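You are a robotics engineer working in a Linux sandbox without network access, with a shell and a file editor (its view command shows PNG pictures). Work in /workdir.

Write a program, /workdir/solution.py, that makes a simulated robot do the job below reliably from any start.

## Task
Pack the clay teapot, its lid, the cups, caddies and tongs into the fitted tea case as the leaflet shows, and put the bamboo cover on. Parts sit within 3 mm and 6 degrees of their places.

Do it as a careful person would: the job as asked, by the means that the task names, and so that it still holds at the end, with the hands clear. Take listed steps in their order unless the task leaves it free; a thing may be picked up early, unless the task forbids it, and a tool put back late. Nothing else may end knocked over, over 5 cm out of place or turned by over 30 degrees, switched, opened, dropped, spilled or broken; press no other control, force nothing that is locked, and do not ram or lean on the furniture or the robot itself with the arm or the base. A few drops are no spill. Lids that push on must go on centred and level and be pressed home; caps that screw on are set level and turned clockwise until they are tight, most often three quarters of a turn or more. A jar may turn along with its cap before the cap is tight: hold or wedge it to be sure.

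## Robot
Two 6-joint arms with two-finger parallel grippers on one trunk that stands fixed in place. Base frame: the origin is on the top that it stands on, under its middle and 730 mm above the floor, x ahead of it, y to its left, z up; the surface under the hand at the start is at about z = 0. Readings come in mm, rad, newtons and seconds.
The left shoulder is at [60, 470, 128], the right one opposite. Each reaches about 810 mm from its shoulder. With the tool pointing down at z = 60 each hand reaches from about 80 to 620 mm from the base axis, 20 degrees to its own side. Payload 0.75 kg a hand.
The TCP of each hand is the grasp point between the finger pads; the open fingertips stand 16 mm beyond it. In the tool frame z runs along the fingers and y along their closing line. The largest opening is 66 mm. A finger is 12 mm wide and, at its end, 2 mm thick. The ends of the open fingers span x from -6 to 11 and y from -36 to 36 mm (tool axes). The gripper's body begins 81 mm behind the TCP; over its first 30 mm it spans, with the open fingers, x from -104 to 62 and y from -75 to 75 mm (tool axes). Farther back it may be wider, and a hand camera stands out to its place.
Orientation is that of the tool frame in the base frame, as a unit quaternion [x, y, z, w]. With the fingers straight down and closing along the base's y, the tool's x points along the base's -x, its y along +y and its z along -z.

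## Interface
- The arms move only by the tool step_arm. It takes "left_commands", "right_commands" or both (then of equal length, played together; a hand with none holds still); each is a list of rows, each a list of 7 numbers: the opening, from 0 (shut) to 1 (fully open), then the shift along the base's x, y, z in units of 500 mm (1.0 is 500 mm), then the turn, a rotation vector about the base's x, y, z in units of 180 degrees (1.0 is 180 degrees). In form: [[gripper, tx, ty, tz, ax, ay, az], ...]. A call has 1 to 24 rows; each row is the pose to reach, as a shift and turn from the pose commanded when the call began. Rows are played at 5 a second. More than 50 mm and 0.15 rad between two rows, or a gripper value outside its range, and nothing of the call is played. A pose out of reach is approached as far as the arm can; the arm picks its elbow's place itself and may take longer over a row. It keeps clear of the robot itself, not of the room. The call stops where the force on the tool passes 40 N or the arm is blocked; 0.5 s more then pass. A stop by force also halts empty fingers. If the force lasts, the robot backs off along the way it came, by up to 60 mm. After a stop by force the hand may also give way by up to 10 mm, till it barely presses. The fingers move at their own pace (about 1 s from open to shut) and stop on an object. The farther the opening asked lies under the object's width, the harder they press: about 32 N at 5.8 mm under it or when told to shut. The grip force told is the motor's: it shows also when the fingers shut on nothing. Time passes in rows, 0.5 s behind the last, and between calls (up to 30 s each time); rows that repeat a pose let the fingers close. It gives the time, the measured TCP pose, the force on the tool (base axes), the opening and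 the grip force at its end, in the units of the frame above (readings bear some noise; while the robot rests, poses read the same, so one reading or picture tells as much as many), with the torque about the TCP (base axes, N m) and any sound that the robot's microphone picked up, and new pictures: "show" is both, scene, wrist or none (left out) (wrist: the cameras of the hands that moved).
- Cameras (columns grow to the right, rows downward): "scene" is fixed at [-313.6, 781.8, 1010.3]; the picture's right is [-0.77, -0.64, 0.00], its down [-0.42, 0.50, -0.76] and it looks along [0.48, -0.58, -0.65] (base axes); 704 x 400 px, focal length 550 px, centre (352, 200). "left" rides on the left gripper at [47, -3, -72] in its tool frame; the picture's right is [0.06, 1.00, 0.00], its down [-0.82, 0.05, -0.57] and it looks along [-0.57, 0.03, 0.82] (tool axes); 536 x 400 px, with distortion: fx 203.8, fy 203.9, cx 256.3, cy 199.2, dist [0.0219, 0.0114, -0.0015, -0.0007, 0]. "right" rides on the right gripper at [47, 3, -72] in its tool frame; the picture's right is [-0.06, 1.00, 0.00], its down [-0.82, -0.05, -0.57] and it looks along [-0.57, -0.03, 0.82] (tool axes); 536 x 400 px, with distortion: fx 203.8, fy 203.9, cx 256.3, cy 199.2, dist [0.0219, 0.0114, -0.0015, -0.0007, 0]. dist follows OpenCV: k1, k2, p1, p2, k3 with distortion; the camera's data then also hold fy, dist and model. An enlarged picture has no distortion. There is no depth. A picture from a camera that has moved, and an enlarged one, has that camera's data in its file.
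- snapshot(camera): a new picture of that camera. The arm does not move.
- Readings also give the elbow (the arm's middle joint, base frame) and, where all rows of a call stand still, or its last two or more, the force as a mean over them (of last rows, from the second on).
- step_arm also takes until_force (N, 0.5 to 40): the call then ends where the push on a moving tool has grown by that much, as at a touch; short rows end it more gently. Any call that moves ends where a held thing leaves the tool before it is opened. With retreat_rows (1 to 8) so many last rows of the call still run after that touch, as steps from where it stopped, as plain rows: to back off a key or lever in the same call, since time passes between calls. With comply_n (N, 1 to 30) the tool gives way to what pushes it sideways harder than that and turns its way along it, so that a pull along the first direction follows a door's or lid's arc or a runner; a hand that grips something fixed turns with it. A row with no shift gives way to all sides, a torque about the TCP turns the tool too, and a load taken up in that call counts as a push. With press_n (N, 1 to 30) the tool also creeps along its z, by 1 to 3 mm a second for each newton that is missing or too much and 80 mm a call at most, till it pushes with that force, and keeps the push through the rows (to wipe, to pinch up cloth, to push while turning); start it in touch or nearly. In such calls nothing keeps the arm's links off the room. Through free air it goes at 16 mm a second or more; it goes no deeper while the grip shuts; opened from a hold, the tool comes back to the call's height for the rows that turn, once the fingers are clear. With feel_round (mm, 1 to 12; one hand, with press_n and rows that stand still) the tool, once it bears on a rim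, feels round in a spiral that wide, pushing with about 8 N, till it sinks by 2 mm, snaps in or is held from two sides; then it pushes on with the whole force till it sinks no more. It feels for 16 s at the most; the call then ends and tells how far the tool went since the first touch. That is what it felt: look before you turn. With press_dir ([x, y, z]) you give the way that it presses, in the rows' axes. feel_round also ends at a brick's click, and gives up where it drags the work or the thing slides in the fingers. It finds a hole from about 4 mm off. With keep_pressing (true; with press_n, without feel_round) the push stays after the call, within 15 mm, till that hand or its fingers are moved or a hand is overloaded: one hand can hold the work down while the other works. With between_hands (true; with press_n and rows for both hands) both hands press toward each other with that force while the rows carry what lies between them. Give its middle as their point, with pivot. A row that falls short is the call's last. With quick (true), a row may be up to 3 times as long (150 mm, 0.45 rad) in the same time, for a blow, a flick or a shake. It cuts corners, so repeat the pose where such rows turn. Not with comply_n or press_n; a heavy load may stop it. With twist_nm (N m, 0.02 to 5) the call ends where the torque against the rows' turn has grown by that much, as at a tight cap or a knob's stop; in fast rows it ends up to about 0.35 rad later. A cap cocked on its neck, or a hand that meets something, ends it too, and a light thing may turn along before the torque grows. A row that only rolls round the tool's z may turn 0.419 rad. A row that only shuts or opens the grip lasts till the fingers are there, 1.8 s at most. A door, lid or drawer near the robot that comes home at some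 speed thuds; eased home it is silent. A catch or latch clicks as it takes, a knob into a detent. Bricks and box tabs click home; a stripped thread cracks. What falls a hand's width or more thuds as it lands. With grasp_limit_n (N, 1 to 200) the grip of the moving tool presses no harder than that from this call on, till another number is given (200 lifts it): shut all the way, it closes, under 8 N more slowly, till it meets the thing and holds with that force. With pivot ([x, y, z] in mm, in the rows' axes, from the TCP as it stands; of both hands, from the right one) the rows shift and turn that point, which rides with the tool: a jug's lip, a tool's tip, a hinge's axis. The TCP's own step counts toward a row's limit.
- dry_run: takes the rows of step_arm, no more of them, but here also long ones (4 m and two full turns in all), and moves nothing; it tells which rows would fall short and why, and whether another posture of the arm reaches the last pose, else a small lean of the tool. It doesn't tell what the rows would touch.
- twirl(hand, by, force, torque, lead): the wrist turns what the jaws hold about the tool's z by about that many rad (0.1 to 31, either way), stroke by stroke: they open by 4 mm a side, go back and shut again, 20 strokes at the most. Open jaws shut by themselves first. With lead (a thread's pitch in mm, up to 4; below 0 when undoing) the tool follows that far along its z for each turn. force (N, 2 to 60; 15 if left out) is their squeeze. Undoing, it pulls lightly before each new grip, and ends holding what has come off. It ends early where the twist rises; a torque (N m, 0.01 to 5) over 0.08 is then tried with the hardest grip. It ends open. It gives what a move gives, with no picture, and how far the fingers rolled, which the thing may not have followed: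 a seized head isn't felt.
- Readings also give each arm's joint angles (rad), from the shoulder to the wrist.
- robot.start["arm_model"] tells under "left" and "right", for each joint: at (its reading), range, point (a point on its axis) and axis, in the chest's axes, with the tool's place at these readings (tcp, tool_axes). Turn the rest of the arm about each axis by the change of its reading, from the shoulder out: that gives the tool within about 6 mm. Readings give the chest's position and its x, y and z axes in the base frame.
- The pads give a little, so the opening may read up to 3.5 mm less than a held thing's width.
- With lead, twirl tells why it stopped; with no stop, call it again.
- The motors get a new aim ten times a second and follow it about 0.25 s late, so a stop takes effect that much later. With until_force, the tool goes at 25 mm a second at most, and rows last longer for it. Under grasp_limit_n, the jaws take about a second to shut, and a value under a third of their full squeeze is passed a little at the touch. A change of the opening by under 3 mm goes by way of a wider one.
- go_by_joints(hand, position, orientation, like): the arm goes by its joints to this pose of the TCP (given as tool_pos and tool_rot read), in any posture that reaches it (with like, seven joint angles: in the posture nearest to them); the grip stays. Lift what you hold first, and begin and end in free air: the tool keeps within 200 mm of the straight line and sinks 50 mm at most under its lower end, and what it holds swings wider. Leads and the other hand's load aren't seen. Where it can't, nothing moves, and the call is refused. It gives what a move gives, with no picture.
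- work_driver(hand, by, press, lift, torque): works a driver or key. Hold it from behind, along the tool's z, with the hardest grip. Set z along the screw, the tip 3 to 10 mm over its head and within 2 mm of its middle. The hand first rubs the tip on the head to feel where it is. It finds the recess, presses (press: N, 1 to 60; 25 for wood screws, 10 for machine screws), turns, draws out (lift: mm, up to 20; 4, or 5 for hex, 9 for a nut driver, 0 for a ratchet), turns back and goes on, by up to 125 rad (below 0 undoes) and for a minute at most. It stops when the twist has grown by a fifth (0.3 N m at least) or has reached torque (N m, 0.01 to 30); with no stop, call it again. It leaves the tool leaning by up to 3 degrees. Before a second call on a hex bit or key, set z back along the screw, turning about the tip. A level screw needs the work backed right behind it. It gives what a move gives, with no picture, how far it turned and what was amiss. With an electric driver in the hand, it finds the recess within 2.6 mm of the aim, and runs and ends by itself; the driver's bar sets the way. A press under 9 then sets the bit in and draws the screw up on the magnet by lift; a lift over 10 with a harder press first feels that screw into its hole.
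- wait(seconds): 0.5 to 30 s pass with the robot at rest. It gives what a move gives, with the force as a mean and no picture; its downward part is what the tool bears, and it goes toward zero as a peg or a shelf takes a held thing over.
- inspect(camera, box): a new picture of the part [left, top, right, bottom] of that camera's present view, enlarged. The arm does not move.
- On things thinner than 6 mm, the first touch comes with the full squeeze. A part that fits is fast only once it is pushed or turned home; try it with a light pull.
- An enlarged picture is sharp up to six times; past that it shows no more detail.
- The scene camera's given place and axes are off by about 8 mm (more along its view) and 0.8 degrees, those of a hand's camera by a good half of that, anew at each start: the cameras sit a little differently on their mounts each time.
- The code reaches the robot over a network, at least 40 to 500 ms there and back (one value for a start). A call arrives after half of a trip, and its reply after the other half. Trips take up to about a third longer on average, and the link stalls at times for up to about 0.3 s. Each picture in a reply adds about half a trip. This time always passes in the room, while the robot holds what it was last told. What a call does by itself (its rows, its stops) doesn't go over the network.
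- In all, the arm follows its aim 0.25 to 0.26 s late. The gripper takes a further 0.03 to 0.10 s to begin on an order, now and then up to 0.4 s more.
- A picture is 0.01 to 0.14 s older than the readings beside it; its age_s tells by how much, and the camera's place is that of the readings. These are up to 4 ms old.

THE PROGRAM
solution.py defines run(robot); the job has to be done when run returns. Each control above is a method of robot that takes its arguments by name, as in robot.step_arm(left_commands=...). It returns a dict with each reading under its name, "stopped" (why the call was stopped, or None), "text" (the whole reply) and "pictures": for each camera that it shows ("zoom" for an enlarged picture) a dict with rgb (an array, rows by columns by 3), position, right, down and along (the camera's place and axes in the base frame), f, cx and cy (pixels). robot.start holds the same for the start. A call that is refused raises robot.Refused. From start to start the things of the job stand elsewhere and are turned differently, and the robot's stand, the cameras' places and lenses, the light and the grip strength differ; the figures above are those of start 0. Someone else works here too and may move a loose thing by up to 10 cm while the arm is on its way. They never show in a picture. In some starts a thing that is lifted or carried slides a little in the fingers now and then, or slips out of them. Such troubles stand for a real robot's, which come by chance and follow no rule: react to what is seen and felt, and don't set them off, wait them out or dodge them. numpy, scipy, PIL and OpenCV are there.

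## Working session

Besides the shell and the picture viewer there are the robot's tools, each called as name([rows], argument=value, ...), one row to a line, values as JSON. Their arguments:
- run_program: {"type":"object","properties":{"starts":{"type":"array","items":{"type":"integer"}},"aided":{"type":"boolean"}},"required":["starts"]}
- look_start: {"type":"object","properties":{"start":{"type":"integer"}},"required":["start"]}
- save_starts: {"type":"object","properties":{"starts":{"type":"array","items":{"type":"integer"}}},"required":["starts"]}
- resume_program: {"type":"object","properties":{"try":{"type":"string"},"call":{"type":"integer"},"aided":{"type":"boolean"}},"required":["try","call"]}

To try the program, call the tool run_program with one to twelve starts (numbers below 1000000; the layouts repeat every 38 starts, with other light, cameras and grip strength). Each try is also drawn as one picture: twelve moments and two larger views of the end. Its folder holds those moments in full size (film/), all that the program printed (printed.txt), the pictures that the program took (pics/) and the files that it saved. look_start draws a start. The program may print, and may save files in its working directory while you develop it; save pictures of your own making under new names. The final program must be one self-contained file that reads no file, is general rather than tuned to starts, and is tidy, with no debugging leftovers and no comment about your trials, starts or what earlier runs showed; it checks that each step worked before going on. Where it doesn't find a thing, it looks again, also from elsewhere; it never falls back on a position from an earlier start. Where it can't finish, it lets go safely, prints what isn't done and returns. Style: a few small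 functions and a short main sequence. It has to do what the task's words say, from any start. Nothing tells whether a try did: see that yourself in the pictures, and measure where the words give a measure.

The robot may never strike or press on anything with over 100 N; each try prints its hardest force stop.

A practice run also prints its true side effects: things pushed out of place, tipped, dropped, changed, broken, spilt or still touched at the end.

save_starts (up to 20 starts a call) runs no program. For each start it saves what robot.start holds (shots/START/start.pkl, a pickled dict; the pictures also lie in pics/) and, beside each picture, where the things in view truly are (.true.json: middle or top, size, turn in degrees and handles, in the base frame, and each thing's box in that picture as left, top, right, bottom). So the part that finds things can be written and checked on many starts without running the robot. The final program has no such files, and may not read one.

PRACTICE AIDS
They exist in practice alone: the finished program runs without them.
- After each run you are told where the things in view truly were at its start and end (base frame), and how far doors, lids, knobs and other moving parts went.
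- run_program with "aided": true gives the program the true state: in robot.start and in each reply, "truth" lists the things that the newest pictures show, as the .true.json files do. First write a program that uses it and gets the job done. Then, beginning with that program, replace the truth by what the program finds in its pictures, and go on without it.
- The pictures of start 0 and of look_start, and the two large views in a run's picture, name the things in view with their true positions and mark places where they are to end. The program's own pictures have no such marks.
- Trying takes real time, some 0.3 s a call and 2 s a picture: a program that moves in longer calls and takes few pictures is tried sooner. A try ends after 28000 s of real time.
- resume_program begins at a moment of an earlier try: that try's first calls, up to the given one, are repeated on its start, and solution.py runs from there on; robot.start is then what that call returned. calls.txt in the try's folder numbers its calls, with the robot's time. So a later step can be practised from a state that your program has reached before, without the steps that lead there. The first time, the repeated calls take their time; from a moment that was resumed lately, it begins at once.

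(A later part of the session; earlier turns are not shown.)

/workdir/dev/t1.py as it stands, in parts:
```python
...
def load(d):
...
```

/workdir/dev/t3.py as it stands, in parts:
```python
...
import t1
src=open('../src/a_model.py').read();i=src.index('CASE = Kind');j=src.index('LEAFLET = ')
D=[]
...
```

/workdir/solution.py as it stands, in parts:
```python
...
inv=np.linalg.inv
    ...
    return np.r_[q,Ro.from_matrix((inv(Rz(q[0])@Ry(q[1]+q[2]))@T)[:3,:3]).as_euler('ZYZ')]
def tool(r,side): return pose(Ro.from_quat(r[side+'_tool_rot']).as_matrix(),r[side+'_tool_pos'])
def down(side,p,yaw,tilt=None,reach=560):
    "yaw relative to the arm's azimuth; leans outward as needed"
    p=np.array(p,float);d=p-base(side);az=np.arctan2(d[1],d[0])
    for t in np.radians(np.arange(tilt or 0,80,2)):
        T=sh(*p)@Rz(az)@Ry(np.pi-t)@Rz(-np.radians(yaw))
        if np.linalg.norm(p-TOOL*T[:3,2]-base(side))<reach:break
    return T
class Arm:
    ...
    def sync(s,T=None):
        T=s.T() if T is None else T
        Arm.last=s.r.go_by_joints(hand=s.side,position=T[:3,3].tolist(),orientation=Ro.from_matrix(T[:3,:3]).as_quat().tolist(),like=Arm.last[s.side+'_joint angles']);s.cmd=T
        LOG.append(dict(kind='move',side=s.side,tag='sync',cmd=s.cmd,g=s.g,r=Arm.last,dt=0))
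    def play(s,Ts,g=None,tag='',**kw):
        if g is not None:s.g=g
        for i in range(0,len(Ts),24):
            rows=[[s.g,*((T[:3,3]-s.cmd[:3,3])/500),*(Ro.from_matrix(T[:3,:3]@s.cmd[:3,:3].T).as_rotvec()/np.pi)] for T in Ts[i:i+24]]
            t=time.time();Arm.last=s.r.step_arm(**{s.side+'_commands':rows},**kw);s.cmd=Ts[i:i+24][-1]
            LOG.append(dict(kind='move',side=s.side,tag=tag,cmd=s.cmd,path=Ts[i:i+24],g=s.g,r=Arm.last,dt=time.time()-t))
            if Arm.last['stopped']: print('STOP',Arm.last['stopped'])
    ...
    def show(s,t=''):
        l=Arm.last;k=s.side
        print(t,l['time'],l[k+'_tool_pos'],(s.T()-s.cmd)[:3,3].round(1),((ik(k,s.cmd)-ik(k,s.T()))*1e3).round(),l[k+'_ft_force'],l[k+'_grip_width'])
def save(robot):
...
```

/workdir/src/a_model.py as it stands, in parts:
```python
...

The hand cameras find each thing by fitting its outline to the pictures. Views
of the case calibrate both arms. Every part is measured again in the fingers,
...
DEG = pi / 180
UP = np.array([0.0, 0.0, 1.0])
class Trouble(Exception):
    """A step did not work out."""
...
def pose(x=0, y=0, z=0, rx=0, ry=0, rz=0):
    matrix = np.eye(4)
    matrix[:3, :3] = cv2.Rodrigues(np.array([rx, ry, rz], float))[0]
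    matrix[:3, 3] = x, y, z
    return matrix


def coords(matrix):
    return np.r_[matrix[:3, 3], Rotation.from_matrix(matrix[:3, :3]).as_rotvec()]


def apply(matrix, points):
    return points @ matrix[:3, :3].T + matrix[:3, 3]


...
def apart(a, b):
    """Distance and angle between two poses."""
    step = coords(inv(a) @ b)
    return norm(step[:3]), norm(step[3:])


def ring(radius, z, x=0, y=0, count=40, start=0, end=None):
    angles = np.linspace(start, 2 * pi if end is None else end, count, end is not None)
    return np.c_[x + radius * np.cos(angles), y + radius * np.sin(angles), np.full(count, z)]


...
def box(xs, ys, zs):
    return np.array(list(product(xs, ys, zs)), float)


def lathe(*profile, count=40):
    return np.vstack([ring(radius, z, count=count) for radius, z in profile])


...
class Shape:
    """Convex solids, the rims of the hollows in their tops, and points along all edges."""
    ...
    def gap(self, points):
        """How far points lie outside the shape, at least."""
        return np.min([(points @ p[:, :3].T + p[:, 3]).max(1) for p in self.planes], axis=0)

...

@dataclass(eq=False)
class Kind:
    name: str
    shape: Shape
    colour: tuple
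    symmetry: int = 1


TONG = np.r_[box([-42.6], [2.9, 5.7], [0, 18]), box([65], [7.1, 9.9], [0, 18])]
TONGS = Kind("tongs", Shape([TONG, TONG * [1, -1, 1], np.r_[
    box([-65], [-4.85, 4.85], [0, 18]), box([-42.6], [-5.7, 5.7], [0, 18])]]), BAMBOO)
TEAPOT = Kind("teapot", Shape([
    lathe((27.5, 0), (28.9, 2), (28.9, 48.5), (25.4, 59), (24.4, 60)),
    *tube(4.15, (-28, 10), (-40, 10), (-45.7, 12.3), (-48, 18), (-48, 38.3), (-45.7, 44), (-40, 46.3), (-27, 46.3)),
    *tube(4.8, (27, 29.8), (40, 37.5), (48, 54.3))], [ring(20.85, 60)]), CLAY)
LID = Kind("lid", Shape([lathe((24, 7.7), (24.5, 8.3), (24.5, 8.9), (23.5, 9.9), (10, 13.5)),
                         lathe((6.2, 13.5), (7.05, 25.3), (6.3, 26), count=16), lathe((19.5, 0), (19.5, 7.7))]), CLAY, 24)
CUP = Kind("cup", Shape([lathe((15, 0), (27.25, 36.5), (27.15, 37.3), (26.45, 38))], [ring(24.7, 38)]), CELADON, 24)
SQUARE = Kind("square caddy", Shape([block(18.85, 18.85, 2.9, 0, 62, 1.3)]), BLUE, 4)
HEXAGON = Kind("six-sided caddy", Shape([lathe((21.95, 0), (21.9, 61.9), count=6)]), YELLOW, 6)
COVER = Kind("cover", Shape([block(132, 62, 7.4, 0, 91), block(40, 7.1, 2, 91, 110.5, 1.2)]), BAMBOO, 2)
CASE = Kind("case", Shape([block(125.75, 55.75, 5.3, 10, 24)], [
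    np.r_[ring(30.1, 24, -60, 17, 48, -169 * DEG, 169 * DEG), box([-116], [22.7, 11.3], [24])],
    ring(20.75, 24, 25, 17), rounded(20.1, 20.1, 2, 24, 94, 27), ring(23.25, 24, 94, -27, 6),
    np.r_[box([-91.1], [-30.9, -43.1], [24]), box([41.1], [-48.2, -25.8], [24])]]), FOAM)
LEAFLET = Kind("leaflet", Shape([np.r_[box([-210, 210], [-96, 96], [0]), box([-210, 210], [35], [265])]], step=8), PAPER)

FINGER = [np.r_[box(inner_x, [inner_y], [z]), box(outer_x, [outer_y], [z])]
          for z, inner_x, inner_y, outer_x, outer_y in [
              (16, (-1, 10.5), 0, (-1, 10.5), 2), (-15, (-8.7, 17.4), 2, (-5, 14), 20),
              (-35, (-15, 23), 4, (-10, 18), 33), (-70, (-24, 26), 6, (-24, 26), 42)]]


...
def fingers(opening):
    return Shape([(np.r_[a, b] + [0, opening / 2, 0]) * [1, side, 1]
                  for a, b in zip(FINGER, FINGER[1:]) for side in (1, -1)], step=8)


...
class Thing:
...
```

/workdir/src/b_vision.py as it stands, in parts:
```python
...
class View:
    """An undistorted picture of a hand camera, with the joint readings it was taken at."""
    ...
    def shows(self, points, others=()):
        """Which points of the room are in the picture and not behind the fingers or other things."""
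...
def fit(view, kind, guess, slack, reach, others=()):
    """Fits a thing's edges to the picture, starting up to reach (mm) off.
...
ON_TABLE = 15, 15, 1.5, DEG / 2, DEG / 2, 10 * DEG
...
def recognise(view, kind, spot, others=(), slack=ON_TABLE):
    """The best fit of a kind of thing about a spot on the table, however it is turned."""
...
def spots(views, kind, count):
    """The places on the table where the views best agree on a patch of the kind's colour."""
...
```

```bash
cd /workdir/src && python3 - <<'E'
s=open('a_model.py').read()
s=s.replace('''    colour: tuple
    symmetry: int = 1
''','''    colour: tuple = ()
    symmetry: int = 1
''')
s+='''

@dataclass
class Grip:
    """Where the pads take a kind, how wide it is there, at which turns, and how hard (N)."""
    point: tuple
    width: float
    turns: range
    force: float


GRIPS = {
    TONGS: Grip((-10, 0, 14.5), 14, range(0, 360, 180), 25),
    TEAPOT: Grip((0, 0, 42), 58, range(0, 360, 180), 25),
    LID: Grip((0, 0, 19.5), 13.5, range(0, 360, 15), 20),
    CUP: Grip((0, 0, 34), 54.5, range(0, 360, 15), 15),
    SQUARE: Grip((0, 0, 47), 37.7, range(0, 360, 90), 25),
    HEXAGON: Grip((0, 0, 47), 38, range(0, 360, 60), 25),
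    COVER: Grip((0, 0, 99), 14.2, range(0, 360, 180), 200),
}

# In the leaflet's order: each part, its place in the case's frame, and how deep it sinks in there.
PACKING = [
    (TONGS, pose(-25, -37, 14), 10),
    (TEAPOT, pose(-60, 17, 10), 14),
    (LID, pose(-60, 17, 62.3), 8),
    *[(CUP, pose(25, 17, 10 + 10 * level), 14) for level in range(4)],
    (SQUARE, pose(94, 27, 10), 14),
    (HEXAGON, pose(94, -27, 10), 14),
    (COVER, pose(0, 0, 10), 14),
]
'''
open('a_model.py','w').write(s)
E
cat > c_arm.py <<'E'


# ---------------------------------------------------------------- the arms

UPPER_ARM, FOREARM, HAND = (59.55, 0, 300), 300, 199.8
LIMITS = np.array([[-3.05, -1.81, 0.04, -3.05, 0.2, -3.05], [3.05, 1.22, 3.1, 3.05, 2.19, 3.05]])
PADS = pose(3.5, 0, 12.5)
GRIPPER = Kind("gripper", Shape([*(box([x, x + 83], [y, y + 50], [-111, -81]) for x in (-104, -21) for y in (-75, -25, 25)),
                                 box([25, 75], [-25, 25], [-81, -55]), box([-50, 50], [-50, 50], [-245, -111])], step=14))
STAND = Thing(Kind("stand", Shape([
    lathe((50, 0), (50, 36), count=16), np.r_[ring(38, 36, count=8), ring(32, 110, -25, count=8)],
    np.r_[ring(22, 110, -25, count=8), ring(22, 450, -140, count=8)],
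    *(lathe((radius, 0), (radius, top), count=16) + [60, y, 0]
      for radius, top in ((110, 18), (62, 150)) for y in (470, -470))], step=30)), pose())


class Arm:
    """One arm. Its poses are true ones: the readings, corrected by the calibrated joint offsets."""

    def __init__(self, robot, side):
        self.robot, self.side, self.sign = robot, side, 1 if side == "left" else -1
        self.shoulder = np.array([60, 470 * self.sign, 128])
        self.offsets, self.tint, self.grip = np.zeros(6), np.zeros(2, np.float32), 1.0
        # How far a joint's command has to lead it, falling and rising, against friction and weight.
        self.lead = np.array([[-3, -44, -18, -5, -7, -5], [3, -3, 4, 5, 5, 5]]) / 1000
        self.rising = np.ones(6, int)
        self.read(robot.start)
        picture = robot.start["pictures"][side]
        axes = Rotation.from_matrix(np.c_[picture["right"], picture["down"], picture["along"]])
        self.mount = self.given_mount = inv(self.tool) @ pose(*picture["position"], *axes.as_rotvec())
        self.command = self.tool
        self.home = pose(250, 470 * self.sign, 280, ry=pi)

    def forward(self, q):
        return (pose(*self.shoulder, rz=q[0]) @ pose(ry=q[1]) @ pose(*UPPER_ARM, ry=q[2])
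                @ pose(z=FOREARM, rz=q[3]) @ pose(ry=q[4]) @ pose(z=HAND, rz=q[5]))

    def inverse(self, tool):
        wrist = tool[:3, 3] - HAND * tool[:3, 2] - self.shoulder
        span, upper, crank = norm(wrist), norm(UPPER_ARM), np.arctan2(UPPER_ARM[0], UPPER_ARM[2])
        bend = np.arccos(np.clip((span ** 2 - upper ** 2 - FOREARM ** 2) / (2 * upper * FOREARM), -1, 1))
        lift = np.arccos(wrist[2] / span) - np.arctan2(FOREARM * np.sin(bend), upper + FOREARM * np.cos(bend))
        swing = np.arctan2(wrist[1], wrist[0])
        rest = pose(ry=-lift - bend) @ pose(rz=-swing) @ tool
        return np.array([swing, lift - crank, bend + crank, np.arctan2(rest[1, 2], rest[0, 2]),
                         np.arccos(rest[2, 2].clip(-1, 1)), np.arctan2(rest[2, 1], -rest[2, 0])])

    def true_pose(self, joints):
        return self.forward(joints + self.offsets)

    @property
    def tool(self):
        return self.true_pose(self.joints)

    def strain(self, tool):
        """A cost that grows as the arm straightens, and is infinite out of its range."""
        joints = self.inverse(tool)
        slack = (joints - self.offsets - LIMITS) * [[1], [-1]]
        return max(1.3 - joints[2], 0) ** 2 if joints[2] > 0.55 and slack.min() > 0.06 else np.inf

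    def read(self, reply):
        turn = Rotation.from_quat(reply[self.side + "_tool_rot"]).as_rotvec()
        self.joints = self.inverse(pose(*reply[self.side + "_tool_pos"], *turn))
        self.opening = reply[self.side + "_grip_width"]
        self.posture = reply[self.side + "_joint angles"]

    def anchor(self):
        """Sets the commanded pose outright, as all rows count from it."""
        self.read(self.robot.go_by_joints(
            hand=self.side, position=self.command[:3, 3].tolist(), like=self.posture,
            orientation=Rotation.from_matrix(self.command[:3, :3]).as_quat().tolist()))

    def play(self, commands, **options):
        for first in range(0, len(commands), 24):
            batch = commands[first:first + 24]
            rows = [[self.grip, *(aim - self.command)[:3, 3] / 500, *coords(aim @ inv(self.command))[3:] / pi]
                    for aim in batch]
            reply = self.robot.step_arm(**{self.side + "_commands": rows}, **options)
            self.read(reply)
            self.command = batch[-1]
            if reply["stopped"]:
                self.command = self.forward(self.joints)
                raise Trouble(reply["stopped"])

    def follow(self, path, learn=True):
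        """Moves through true poses, leading each joint by what it lags; in free air, learns that lag."""
        commands, last = [self.command], self.joints
        for tool in path:
            joints = self.inverse(tool) - self.offsets
            self.rising = np.where(abs(joints - last) > 0.0006, joints > last, self.rising)
            aim, last = joints + np.choose(self.rising, self.lead), joints
            step = coords(inv(commands[-1]) @ self.forward(aim))
            count = int(max(norm(step[:3]) / 48, norm(step[3:]) / 0.145)) + 1
            commands += [commands[-1] @ pose(*step * (k + 1) / count) for k in range(count)]
        self.play(commands[1:])
        if learn:
            self.lead[self.rising, range(6)] += 0.7 * (last - self.joints).clip(-0.01, 0.01)

    def glide(self, goal, pace=20, learn=True):
        """Moves in a straight line, by pace (mm) a row."""
        start = self.tool
        step = coords(inv(start) @ goal)
        count = int(norm(step[:3]) / pace) + 1
        self.follow([start @ pose(*step * share) for share in np.linspace(0, 1, count + 1).clip(0.1 / count)], learn)

    def set_fingers(self, opening, **options):
        self.grip = min(opening / 66, 1)
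        self.play([self.command] * 2, **options)

    def look(self):
        return View(self, self.robot.snapshot(camera=self.side)["pictures"][self.side])


def calibrate(arms, sightings):
    """Finds joint offsets and camera mounts from (view, case) pairs; gives the case's pose and each pair's miss."""
    seen = [(view, inv(view.camera) @ case.pose) for view, case in sightings]
    first = sightings[0][1].pose
    spread = np.r_[([0.06] * 6 + [6] * 3 + [0.008] * 3) * 2, 100, 100, 1]

    def adopt(values):
        values = values * spread
        for arm, own in zip(arms, values[:24].reshape(2, 12)):
            arm.offsets, arm.mount = own[:6], arm.given_mount @ pose(*own[6:])
        return pose(*first[:2, 3] + values[24:26], rz=np.arctan2(first[1, 0], first[0, 0]) + values[26])

    def misses(case):
        return np.array([coords(inv(case) @ view.camera @ local) / norm(local[:3, 3]) * 230
                         for view, local in seen]) / [0.4, 0.4, 0.6, 0.003, 0.003, 0.002]

    best = least_squares(lambda values: np.r_[misses(adopt(values)).ravel(), values], np.zeros(27),
                         loss="soft_l1", f_scale=3)
    case = adopt(best.x)
    return case, norm(misses(case), axis=1)


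# ---------------------------------------------------------------- planning

def clearance(points, things):
    least = 25
    for thing in things:
        shape, local = thing.kind.shape, apply(inv(thing.pose), points)
        near = local[(abs(local - shape.middle) < shape.size / 2 + max(least, 0)).all(1)]
        if len(near):
            least = min(least, shape.gap(near).min())
    return least


def hand_points(opening):
    return np.r_[GRIPPER.shape.points, fingers(round(min(opening, 66))).points]


def sweep(arm, start, end):
    """Poses along a straight way on which the hand turns about the vertical, as its wrist allows."""
    a, b = arm.inverse(start), arm.inverse(end)
    rough = (b - a) @ [1, 0, 0, 0, 0, -1]
    heading = np.arctan2(end[1, 1], end[0, 1]) - np.arctan2(start[1, 1], start[0, 1])
    turn = rough + (heading - rough + pi) % (2 * pi) - pi
    shift, lean = (end - start)[:3, 3], coords(inv(start) @ pose(rz=-turn) @ end)[3:]
    count = int(max(norm(shift) / 32, (abs(turn) + norm(lean)) / 0.13)) + 1
    return [pose(*start[:3, 3] + share * shift, rz=share * turn) @ pose(*-start[:3, 3]) @ start
            @ pose(0, 0, 0, *share * lean) for share in np.linspace(0, 1, count + 1)[1:]]


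def route(arm, goal, obstacles, load=None):
    """A free way to the goal: up, across (by a detour if need be) and down."""
    start, points = arm.tool, hand_points(66)
    if load:
        points = np.r_[points, apply(inv(start) @ load.pose, load.kind.shape.points[::4])]
    hang = max(-(points @ end[2, :3]).min() for end in (start, goal))
    margin = min(12, *(clearance(apply(end, points), obstacles) - 2 for end in (start, goal)))
    detours = [None, *product((300, 200), (200 * arm.sign, 50 * arm.sign))]
    for detour, floor in product(detours, (90 if load else 130, 140, 220)):
        high = [pose(z=max(floor + hang - end[2, 3], 0)) @ end for end in (start, goal)]
        turning = [pose(*detour - end[:2, 3]) @ end for end in high] if detour else []
        stops = [start, high[0], *turning, high[1], goal]
        path = [tool for a, b in zip(stops, stops[1:]) if not np.allclose(a, b) for tool in sweep(arm, a, b)]
        jumps = np.diff([arm.inverse(tool) for tool in [start, *path]], axis=0)
        if abs(jumps).max() < 0.6 and all(arm.strain(tool) < np.inf and clearance(apply(tool, points), obstacles) > margin
                                          for tool in path[1:]):
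            return path
    raise Trouble("no free way")


def plan(arms, thing, target, around_thing, around_target):
    """The easiest arm, grasp (in the thing's frame) and turn of the thing about its place."""
    grip, options = GRIPS[thing.kind], []
    points = hand_points(grip.width + 24)

    def cost(arm, tool, obstacles):
        strain = max(arm.strain(pose(z=z) @ tool @ pose(rz=roll)) for z, roll in ((0, 0.1), (110, 0.1), (110, -0.1)))
        if strain == np.inf:
            return strain
        room = clearance(np.vstack([apply(pose(z=z) @ tool, points) for z in (0, 40)]), obstacles)
        return 4 * strain + 8 / room if room > 1.5 else np.inf

    for arm, lean in product(arms, (0, -10, 10, -20, 20, -30, 30, -40, 40)):
        grasps = {turn: pose(*grip.point, rz=turn * DEG) @ pose(ry=pi + lean * DEG) @ inv(PADS) for turn in grip.turns}
        take = {turn: cost(arm, thing.pose @ grasp, around_thing) for turn, grasp in grasps.items()}
        put = {turn: cost(arm, target @ grasp, around_target) for turn, grasp in grasps.items()}
        options += [(take[a] + put[b] + (lean / 30) ** 2 + 0.05 * apart(thing.pose, target @ pose(rz=(b - a) * DEG))[1],
                     arm, grasps[a], pose(rz=(b - a) * DEG))
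                    for a, b in product(take, put) if (b - a) % (360 // thing.kind.symmetry) == 0 and take[a] + put[b] < np.inf]
    if not options:
        raise Trouble("no hand can reach it")
    return min(options, key=lambda option: option[0])[1:]


def viewpoint(arm, target, distance, lean=0, roll=0, swing=0):
    """A tool pose with the target clear in the camera's view; it leans toward the arm's shoulder."""
    x, y = np.subtract(target, arm.shoulder)[:2]
    return (pose(*target, rz=np.arctan2(y, x) + swing * DEG) @ pose(ry=pi - lean * DEG)
            @ pose(rz=roll * DEG) @ pose(0.14 * distance - 37, 0, -distance))
E
cat > d_job.py <<'E'


# ---------------------------------------------------------------- the job

UNCALIBRATED = 30, 30, 30, 0.1, 0.1, 0.2
NEARBY = 3, 3, 1.5, DEG / 2, DEG / 2, DEG
IN_HAND = 4, 4, 4, 5 * DEG, 5 * DEG, 5 * DEG


class Packer:
    def __init__(self, robot):
        self.robot = robot
        self.arms = Arm(robot, "left"), Arm(robot, "right")
        self.case, self.loose, self.packed, self.fixed = None, [], [], [STAND]

    def contents(self):
        return [Thing(kind, self.case.pose @ seat) for kind, seat in self.packed]

    def things(self, *but):
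        known = [*self.fixed, self.case, *self.loose, *self.contents()]
        return [thing for thing in known if thing and thing not in but]

    def other(self, arm):
        return self.arms[arm is self.arms[0]]

    def travel(self, arm, goal, load=None):
        if apart(arm.tool, goal)[0] > 1:
            arm.follow(route(arm, goal, [*self.things(load), Thing(GRIPPER, self.other(arm).tool)], load))

    def park(self, arm):
        if apart(arm.tool, arm.home)[0] > 80:
            self.travel(arm, arm.home)

    def tour(self, arm, stops):
        self.park(self.other(arm))
        views = []
        for stop in stops:
            try:
                self.travel(arm, stop)
            except Trouble as trouble:
                note("tour", trouble)
                continue
            views.append(arm.look())
        return views

    def survey(self):
        stops = [(490, 400, 15), (470, 200, -15), (350, 240, 10), (240, 160, -10), (130, 200, 10)]
        return [view for arm in self.arms for view in self.tour(
            arm, [pose(x, y * arm.sign, 260, rz=yaw * arm.sign * DEG) @ pose(ry=pi) for x, y, yaw in stops])]

    def prepare(self):
        for arm in self.arms:
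            arm.anchor()
        views = self.survey()
        sightings = [(view, recognise(view, CASE, spot, slack=UNCALIBRATED)) for view in views for spot in spots([view], CASE, 1)]
        note("coarse", [round(c.support, 2) for v, c in sightings], [round(v.shows(apply(c.pose, CASE.shape.points)).mean(), 2) for v, c in sightings])
        sightings = [pair for pair in sightings if pair[1].support > 0.6]
        where, misses = calibrate(self.arms, sightings)
        note("misses", misses)
        self.case = Thing(CASE, where)
        for arm in self.arms[::-1]:
            for roll, lean, swing in ((0, 30, 0), (75, 10, 0), (150, 25, 40), (30, 10, 0), (-40, 30, -40), (-100, 10, 0), (-155, 25, 0)):
                stops = (viewpoint(arm, apply(self.case.pose, 24 * UP), 155, lean + more, roll, swing) for more in (0, 10, 20))
                for view in self.tour(arm, [stop for stop in stops if arm.strain(stop) < 0.2][:1]):
                    views.append(view)
                    case = max(fit(view, CASE, self.case.pose, UNCALIBRATED, 10), recognise(view, CASE, self.case.pose[:2, 3], slack=UNCALIBRATED), key=lambda t: t.support)
                    if case.support > 0.6:
                        sightings.append((view, case))
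                        self.case.pose, misses = calibrate(self.arms, sightings)
        note("misses", misses, [a.offsets / DEG for a in self.arms], coords(self.case.pose))
        self.find_all(views)

    def find_all(self, views):
        self.fixed += truth(LEAFLET)
        self.loose = [thing for kind in GRIPS for thing in truth(kind)]

    def take(self, arm, thing, grasp):
        grip = GRIPS[thing.kind]
        self.park(self.other(arm))
        arm.grip = 1
        self.travel(arm, pose(z=70) @ thing.pose @ grasp)
        for height, reach in ((40, 8), (8, 4)):
            view = arm.look()
            seen = fit(view, thing.kind, thing.pose, ON_TABLE, reach, self.things(thing))
            note("see", thing.kind.name, seen.support, dev(thing.pose, seen.pose))
            if seen.support < 0.35:
                thing.pose = min(truth(thing.kind), key=lambda t: apart(t.pose, thing.pose)[0]).pose
                raise Trouble("it is not where it was")
            thing.pose = seen.pose
            arm.grip = min((grip.width + 24) / 66, 1) if height < 20 else 1
            arm.glide(pose(z=height) @ thing.pose @ grasp, 12)
        for height in (3, 0):
            arm.glide(pose(z=height) @ thing.pose @ grasp)
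            note(" at", dev(pose(z=height) @ thing.pose @ grasp, arm.tool))
        arm.set_fingers(0, grasp_limit_n=grip.force)
        note(" shut", arm.opening, dev(thing.pose @ grasp, arm.tool))
        if not -5 < arm.opening - grip.width < 2:
            raise Trouble("the fingers missed it")
        held = inv(arm.tool) @ thing.pose
        arm.glide(pose(z=40) @ arm.tool, 15)
        thing.pose = arm.tool @ held

    def put(self, arm, thing, seat, depth):
        held, eye = inv(arm.tool) @ thing.pose, arm
        if thing.kind is COVER:
            eye = self.other(arm)
            stops = [viewpoint(eye, apply(self.case.pose, 80 * UP), 290, 50, 0, swing) for swing in range(-40, 41, 10)]
            stops = [stop for stop in stops if eye.strain(stop) < 0.2 and clearance(apply(stop, hand_points(66)), self.things()) > 20]
            self.travel(eye, min(stops, key=lambda stop: abs(abs(stop[:3, 1] @ self.case.pose[:3, 0]) - 0.75)))
            self.case = fit(eye.look(), CASE, self.case.pose, NEARBY, 6, self.things(self.case))
        case = self.case
        self.travel(arm, pose(z=depth + (85 if thing.kind is COVER else 65)) @ case.pose @ seat @ inv(held), thing)
        for height in (30, 12, 6, 5, 4, 3, 2, None):
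            view = eye.look()
            seen = fit(view, thing.kind, arm.tool @ held, IN_HAND, 5)
            note(" held", seen.support, dev(arm.tool @ held, seen.pose))
            held, thing.pose = inv(arm.tool) @ seen.pose, seen.pose
            if eye is arm:
                case = fit(view, CASE, case.pose, NEARBY, 4, self.things(self.case))
            target = case.pose @ seat
            miss = coords(inv(target) @ seen.pose)
            note("  case", case.support, dev(self.case.pose, case.pose), "miss", dev(target, seen.pose), true_miss(thing, seat))
            if height is None or miss[2] < depth + 8 and norm(miss[:2]) < 0.5:
                break
            arm.glide(pose(z=depth + height) @ target @ inv(held), 12)
        goal = target @ inv(held)
        for height in np.arange(depth - 2, -12, -4):
            arm.glide(pose(z=height) @ goal, learn=False)
            left = (arm.tool - goal)[2, 3]
            note("  down", height, dev(target, arm.tool @ held), force(arm))
            if left > height + 4:
                break
        seen = fit(eye.look(), thing.kind, arm.tool @ held, IN_HAND, 5)
        note("  rests", seen.support, dev(target, seen.pose), true_miss(thing, seat))
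        arm.play([arm.forward(arm.joints + arm.lead.mean(0))])
        before = arm.tool
        arm.set_fingers(GRIPS[thing.kind].width + 12)
        note("  open", dev(before, arm.tool))
        arm.glide(pose(z=60) @ arm.tool, 15)
        arm.set_fingers(66)
        view = eye.look()
        if eye is arm:
            case = fit(view, CASE, case.pose, NEARBY, 4, self.things(self.case))
        seen = fit(view, thing.kind, case.pose @ seat, IN_HAND, 4, [self.case, *self.contents()])
        note(" CHECK", thing.kind.name, seen.support, dev(case.pose @ seat, seen.pose), true_miss(seen, seat))

    def pack(self, kind, seat, depth):
        for attempt in range(3):
            thing = min((t for t in self.loose if t.kind is kind), key=lambda t: apart(t.pose, self.case.pose)[0])
            target = self.case.pose @ seat
            beside = [t for t in self.things(thing, self.case) if norm((t.pose - target)[:2, 3]) > 5]
            arm = None
            try:
                arm, grasp, turn = plan(self.arms, thing, target, self.things(thing), beside)
                note("PLAN", kind.name, arm.side, "lean", np.arcsin(grasp[2, 0]) / DEG, arm.inverse(thing.pose @ grasp), arm.inverse(target @ turn @ grasp))
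                self.take(arm, thing, grasp)
                self.put(arm, thing, seat @ turn, depth)
                break
            except Trouble as trouble:
                note("TROUBLE", kind.name, trouble)
                if arm:
                    arm.look()
                    arm.set_fingers(66)
                    arm.glide(pose(z=40) @ arm.tool, learn=False)
                    before = arm.tool
                    arm.anchor()
                    note("anchor", dev(before, arm.tool))
                    arm.look()
                    thing.pose = min(truth(thing.kind), key=lambda t: apart(t.pose, thing.pose)[0]).pose
        self.loose.remove(thing)
        self.packed.append((kind, seat))


def run(robot):
    packer = Packer(robot)
    packer.prepare()
    for kind, seat, depth in PACKING:
        packer.pack(kind, seat, depth)
    for arm in packer.arms:
        packer.park(arm)
E
cat > z_debug.py <<'E'


# ---------------------------------------------------------------- development only
import pickle, time, traceback
np.set_printoptions(precision=2, suppress=True, linewidth=250)
NAMES = {'bamboo tongs': TONGS, 'clay teapot': TEAPOT, 'clay lid': LID, 'celadon cup': CUP, 'square caddy': SQUARE,
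         'six-sided caddy': HEXAGON, 'bamboo cover': COVER, 'fitted tea case': CASE, 'leaflet': LEAFLET}
CALLS, NOTES, LAST = [], [], {}


def note(*a):
    NOTES.append("%d " % len(CALLS) + " ".join("%.2f" % x if isinstance(x, (float, np.floating)) else str(x) for x in a))


def dev(a, b):
    c = coords(inv(a) @ b)
    return "(%.1f %.1f %.1f | %.1f %.1f %.1f)" % (*c[:3], *c[3:] / DEG)


def truth(kind):
    return [Thing(kind, pose(*t['centre'][:2], t['foot_top_z'][0], rz=t['yaw'] * DEG), t.get('tilt', 0)) for t in LAST.get('truth') or [] if NAMES.get(t['name']) is kind]


def true_miss(thing, seat):
    try:
        t = min(truth(thing.kind), key=lambda t: apart(t.pose, thing.pose)[0])
        c = coords(inv(truth(CASE)[0].pose @ seat) @ t.pose)
        return "TRUE(%.1f %.1f %.1f yaw %.0f tilt %s)" % (*c[:3], c[5] / DEG, t.support)
    except Exception:
        return ""


def force(arm):
    return LAST[arm.side + "_ft_force"]


class Spy:
    def __init__(self, robot):
        self.r, self.start, self.Refused = robot, robot.start, robot.Refused
        LAST.update(robot.start)

    def __getattr__(self, name):
        def call(**kw):
            try:
                reply = getattr(self.r, name)(**kw)
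            except self.Refused as e:
                CALLS.append((name, kw, str(e)))
                note("REFUSED", name, e)
                raise
            CALLS.append((name, kw, reply))
            if len(CALLS) > 62 or not reply.get('pictures'):
                LAST.update({k: v for k, v in reply.items() if k != 'truth' or reply.get('pictures')})
            if reply.get("stopped") or any(w in reply.get("text", "") for w in ("short", "sound", "thud", "clear")):
                note("REPLY", name, reply.get("stopped"), [l for l in reply["text"].split("\n") if not l.startswith(("left_", "right_", "chest", "time", "truth"))][:3])
            return reply
        return call


plain_run = run


def run(robot):
    t0, c0 = time.time(), time.process_time()
    try:
        plain_run(Spy(robot))
    except Exception:
        note("CRASH", traceback.format_exc())
        print(traceback.format_exc()[-400:])
    print(len(CALLS), "calls", round(time.time() - t0), "s", round(time.process_time() - c0), "cpu", sum("TROUBLE" in n for n in NOTES), "troubles")
    open("notes.txt", "w").write("\n".join(NOTES) + "\n")
    if not getattr(robot, "replay", False) is True:
        pickle.dump((robot.start, CALLS), open("log.pkl", "wb"))
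E
cat > ../dev/build.sh <<'E'
#!/bin/sh
cd /workdir && cat src/a_model.py src/b_vision.py src/c_arm.py src/d_job.py src/z_debug.py > solution.py && python3 -c "import solution"
E
chmod +x ../dev/build.sh; ../dev/build.sh; cd /workdir; cat > dev/t5.py <<'E'
import sys,pickle,time;sys.path[:0]=['/workdir','/workdir/dev']
from solution import *
import lay
class R: pass
for s in map(int,sys.argv[1:]) if sys.argv[1:] else range(38):
    r=R();r.start=pickle.load(open(f'shots/{s}/start.pkl','rb'));LAST['truth']=lay.things(s)
    p=Packer(r);p.case=truth(CASE)[0];p.find_all([]);out=[];t0=time.time()
    for a in p.arms:a.joints=a.inverse(a.home)
    for kind,seat,depth in PACKING:
        c=[t for t in p.loose if t.kind is kind]
        if not c:out.append('--');continue
        thing=min(c,key=lambda t:apart(t.pose,p.case.pose)[0]);target=p.case.pose@seat
        beside=[t for t in p.things(thing,p.case) if norm((t.pose-target)[:2,3])>5]
        try:
            arm,g,turn=plan(p.arms,thing,target,p.things(thing),beside)
            A,B=thing.pose@g,target@turn@g;P=hand_points(GRIPS[kind].width+24)
            txt='%s%+.0f/%.1f/%.0f,%.0f'%(arm.side[0],np.arcsin(g[2,0])/DEG,min(arm.inverse(pose(z=90)@T)[2] for T in(A,B)),clearance(apply(A,P),p.things(thing)),clearance(apply(B,P),beside))
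            n=len(route(arm,pose(z=70)@A,p.things()));arm.joints=arm.inverse(pose(z=40)@A);thing.pose=pose(z=40)@thing.pose
            m=len(route(arm,pose(z=depth+(85 if kind is COVER else 65))@B,p.things(thing),thing));arm.joints=arm.inverse(pose(z=60)@B)
            out.append(txt+'/%d'%m)
        except Trouble as e:out.append(kind.name.upper()+':'+str(e))
        p.loose.remove(thing);p.packed.append((kind,seat))
    print(s,*out,round(time.time()-t0),flush=True)
E
python3 dev/t5.py 0 1 2
```

```text
0 r-20/1.1/25,25/13 l-0/1.2/25,16/49 l+10/1.3/25,25/8 r+20/1.3/25,15/8 r+20/1.3/23,18/8 r+20/1.2/25,25/15 r+20/1.2/25,25/15 r+10/1.3/24,25/11 r-10/1.4/25,15/10 l+30/1.0/25,25/17 7
1 l-10/1.0/7,25/8 l-0/1.2/25,16/22 l+10/1.3/25,25/8 r-10/1.3/25,14/10 r+10/1.3/25,18/50 r-10/1.3/25,25/11 r+10/1.3/25,25/15 r-0/1.4/25,25/10 r-10/1.7/25,15/9 l+20/1.1/25,25/13 8
2 l-10/1.1/25,25/9 l-0/1.4/25,16/22 l-0/1.3/22,25/7 l+10/1.2/25,10/10 r+20/1.1/25,18/8 r+20/1.1/25,25/13 r+20/1.1/25,25/14 r+10/1.2/25,25/8 r-10/1.3/25,15/11 l+10/1.2/25,25/17 7
```

```bash
cd /workdir && sed -i 's|(lean / 30) \*\* 2|((lean + 8) / 30) ** 2|' src/c_arm.py && dev/build.sh && (python3 dev/t5.py > dev/t5.txt 2>&1 &)
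```

```text
(no output)
```

run_program(starts=[1,9], aided=true)

```text
start 1: the program ran to its end; ended at 318 s after 269 calls; force stops 0; side effects: none; picture: runs/008_start1/film.png
truly, at the start (base frame, mm): fitted tea case middle [290.0, -18.0, 12.0], turned -84.0 degrees; bamboo tongs middle [402.0, 27.0, 9.0], turned -86.0 degrees; clay teapot middle [131.0, 9.0, 30.0], turned 140.0 degrees; clay lid middle [256.0, 210.0, 13.0], turned -59.0 degrees; celadon cup middle [154.0, -200.0, 19.0], turned -173.0 degrees; celadon cup middle [336.0, -429.0, 19.0], turned -162.0 degrees; celadon cup middle [210.0, -309.0, 19.0], turned -116.0 degrees; celadon cup middle [67.0, -214.0, 19.0], turned -164.0 degrees; square caddy middle [313.0, -294.0, 31.0], turned -41.0 degrees; six-sided caddy middle [389.0, -252.0, 31.0], turned -37.0 degrees; bamboo cover middle [489.0, 254.0, 56.0], turned 110.0 degrees; leaflet middle [570.0, -225.0, 133.0], turned -88.0 degrees
truly, at the end (base frame, mm): fitted tea case middle [290.0, -18.0, 12.0], turned -84.0 degrees; bamboo tongs middle [402.0, 27.0, 9.0], turned -86.0 degrees; clay teapot middle [131.0, 9.0, 30.0], turned 140.0 degrees; clay lid middle [256.0, 210.0, 13.0], turned -59.0 degrees; celadon cup middle [232.0, -220.0, 19.0], turned -174.0 degrees; celadon cup middle [336.0, -429.0, 19.0], turned -162.0 degrees; celadon cup middle [210.0, -309.0, 19.0], turned -116.0 degrees; celadon cup middle [67.0, -214.0, 19.0], turned -164.0 degrees; square caddy middle [313.0, -294.0, 31.0], turned -41.0 degrees; six-sided caddy middle [389.0, -252.0, 31.0], turned -37.0 degrees; bamboo cover middle [489.0, 254.0, 56.0], turned 110.0 degrees
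269 calls 456 s 50 cpu 30 troubles

start 9: the program ran to its end; ended at 296 s after 264 calls; force stops 6, the hardest at 54 N; side effects: none; picture: runs/008_start9/film.png
truly, at the start (base frame, mm): fitted tea case middle [342.0, 65.0, 12.0], turned -96.0 degrees; bamboo tongs middle [466.0, 147.0, 9.0], turned -84.0 degrees; clay teapot middle [127.0, 316.0, 30.0], turned -78.0 degrees; clay lid middle [338.0, 346.0, 13.0], turned 118.0 degrees; celadon cup middle [124.0, -23.0, 19.0], turned -96.0 degrees; celadon cup middle [255.0, -172.0, 19.0], turned 147.0 degrees; celadon cup middle [176.0, 87.0, 19.0], turned 58.0 degrees; celadon cup middle [360.0, -364.0, 19.0], turned -121.0 degrees; square caddy middle [488.0, -9.0, 31.0], turned 11.0 degrees; six-sided caddy middle [388.0, -176.0, 31.0], turned 72.0 degrees; bamboo cover middle [605.0, 376.0, 56.0], turned -61.0 degrees; leaflet middle [631.0, -114.0, 133.0], turned -91.0 degrees
truly, at the end (base frame, mm): fitted tea case middle [345.0, 131.0, 12.0], turned -77.0 degrees; bamboo tongs middle [466.0, 147.0, 9.0], turned -84.0 degrees; clay teapot middle [127.0, 316.0, 30.0], turned -78.0 degrees; clay lid middle [338.0, 346.0, 13.0], turned 118.0 degrees; celadon cup middle [124.0, -23.0, 19.0], turned -96.0 degrees; celadon cup middle [247.0, -178.0, 19.0], turned 148.0 degrees; celadon cup middle [176.0, 87.0, 19.0], turned 58.0 degrees; celadon cup middle [360.0, -364.0, 19.0], turned -121.0 degrees; square caddy middle [514.0, 3.0, 31.0], turned 14.0 degrees; six-sided caddy middle [351.0, -155.0, 31.0], turned 173.0 degrees; bamboo cover middle [605.0, 376.0, 56.0], turned -61.0 degrees
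264 calls 421 s 52 cpu 30 troubles
```

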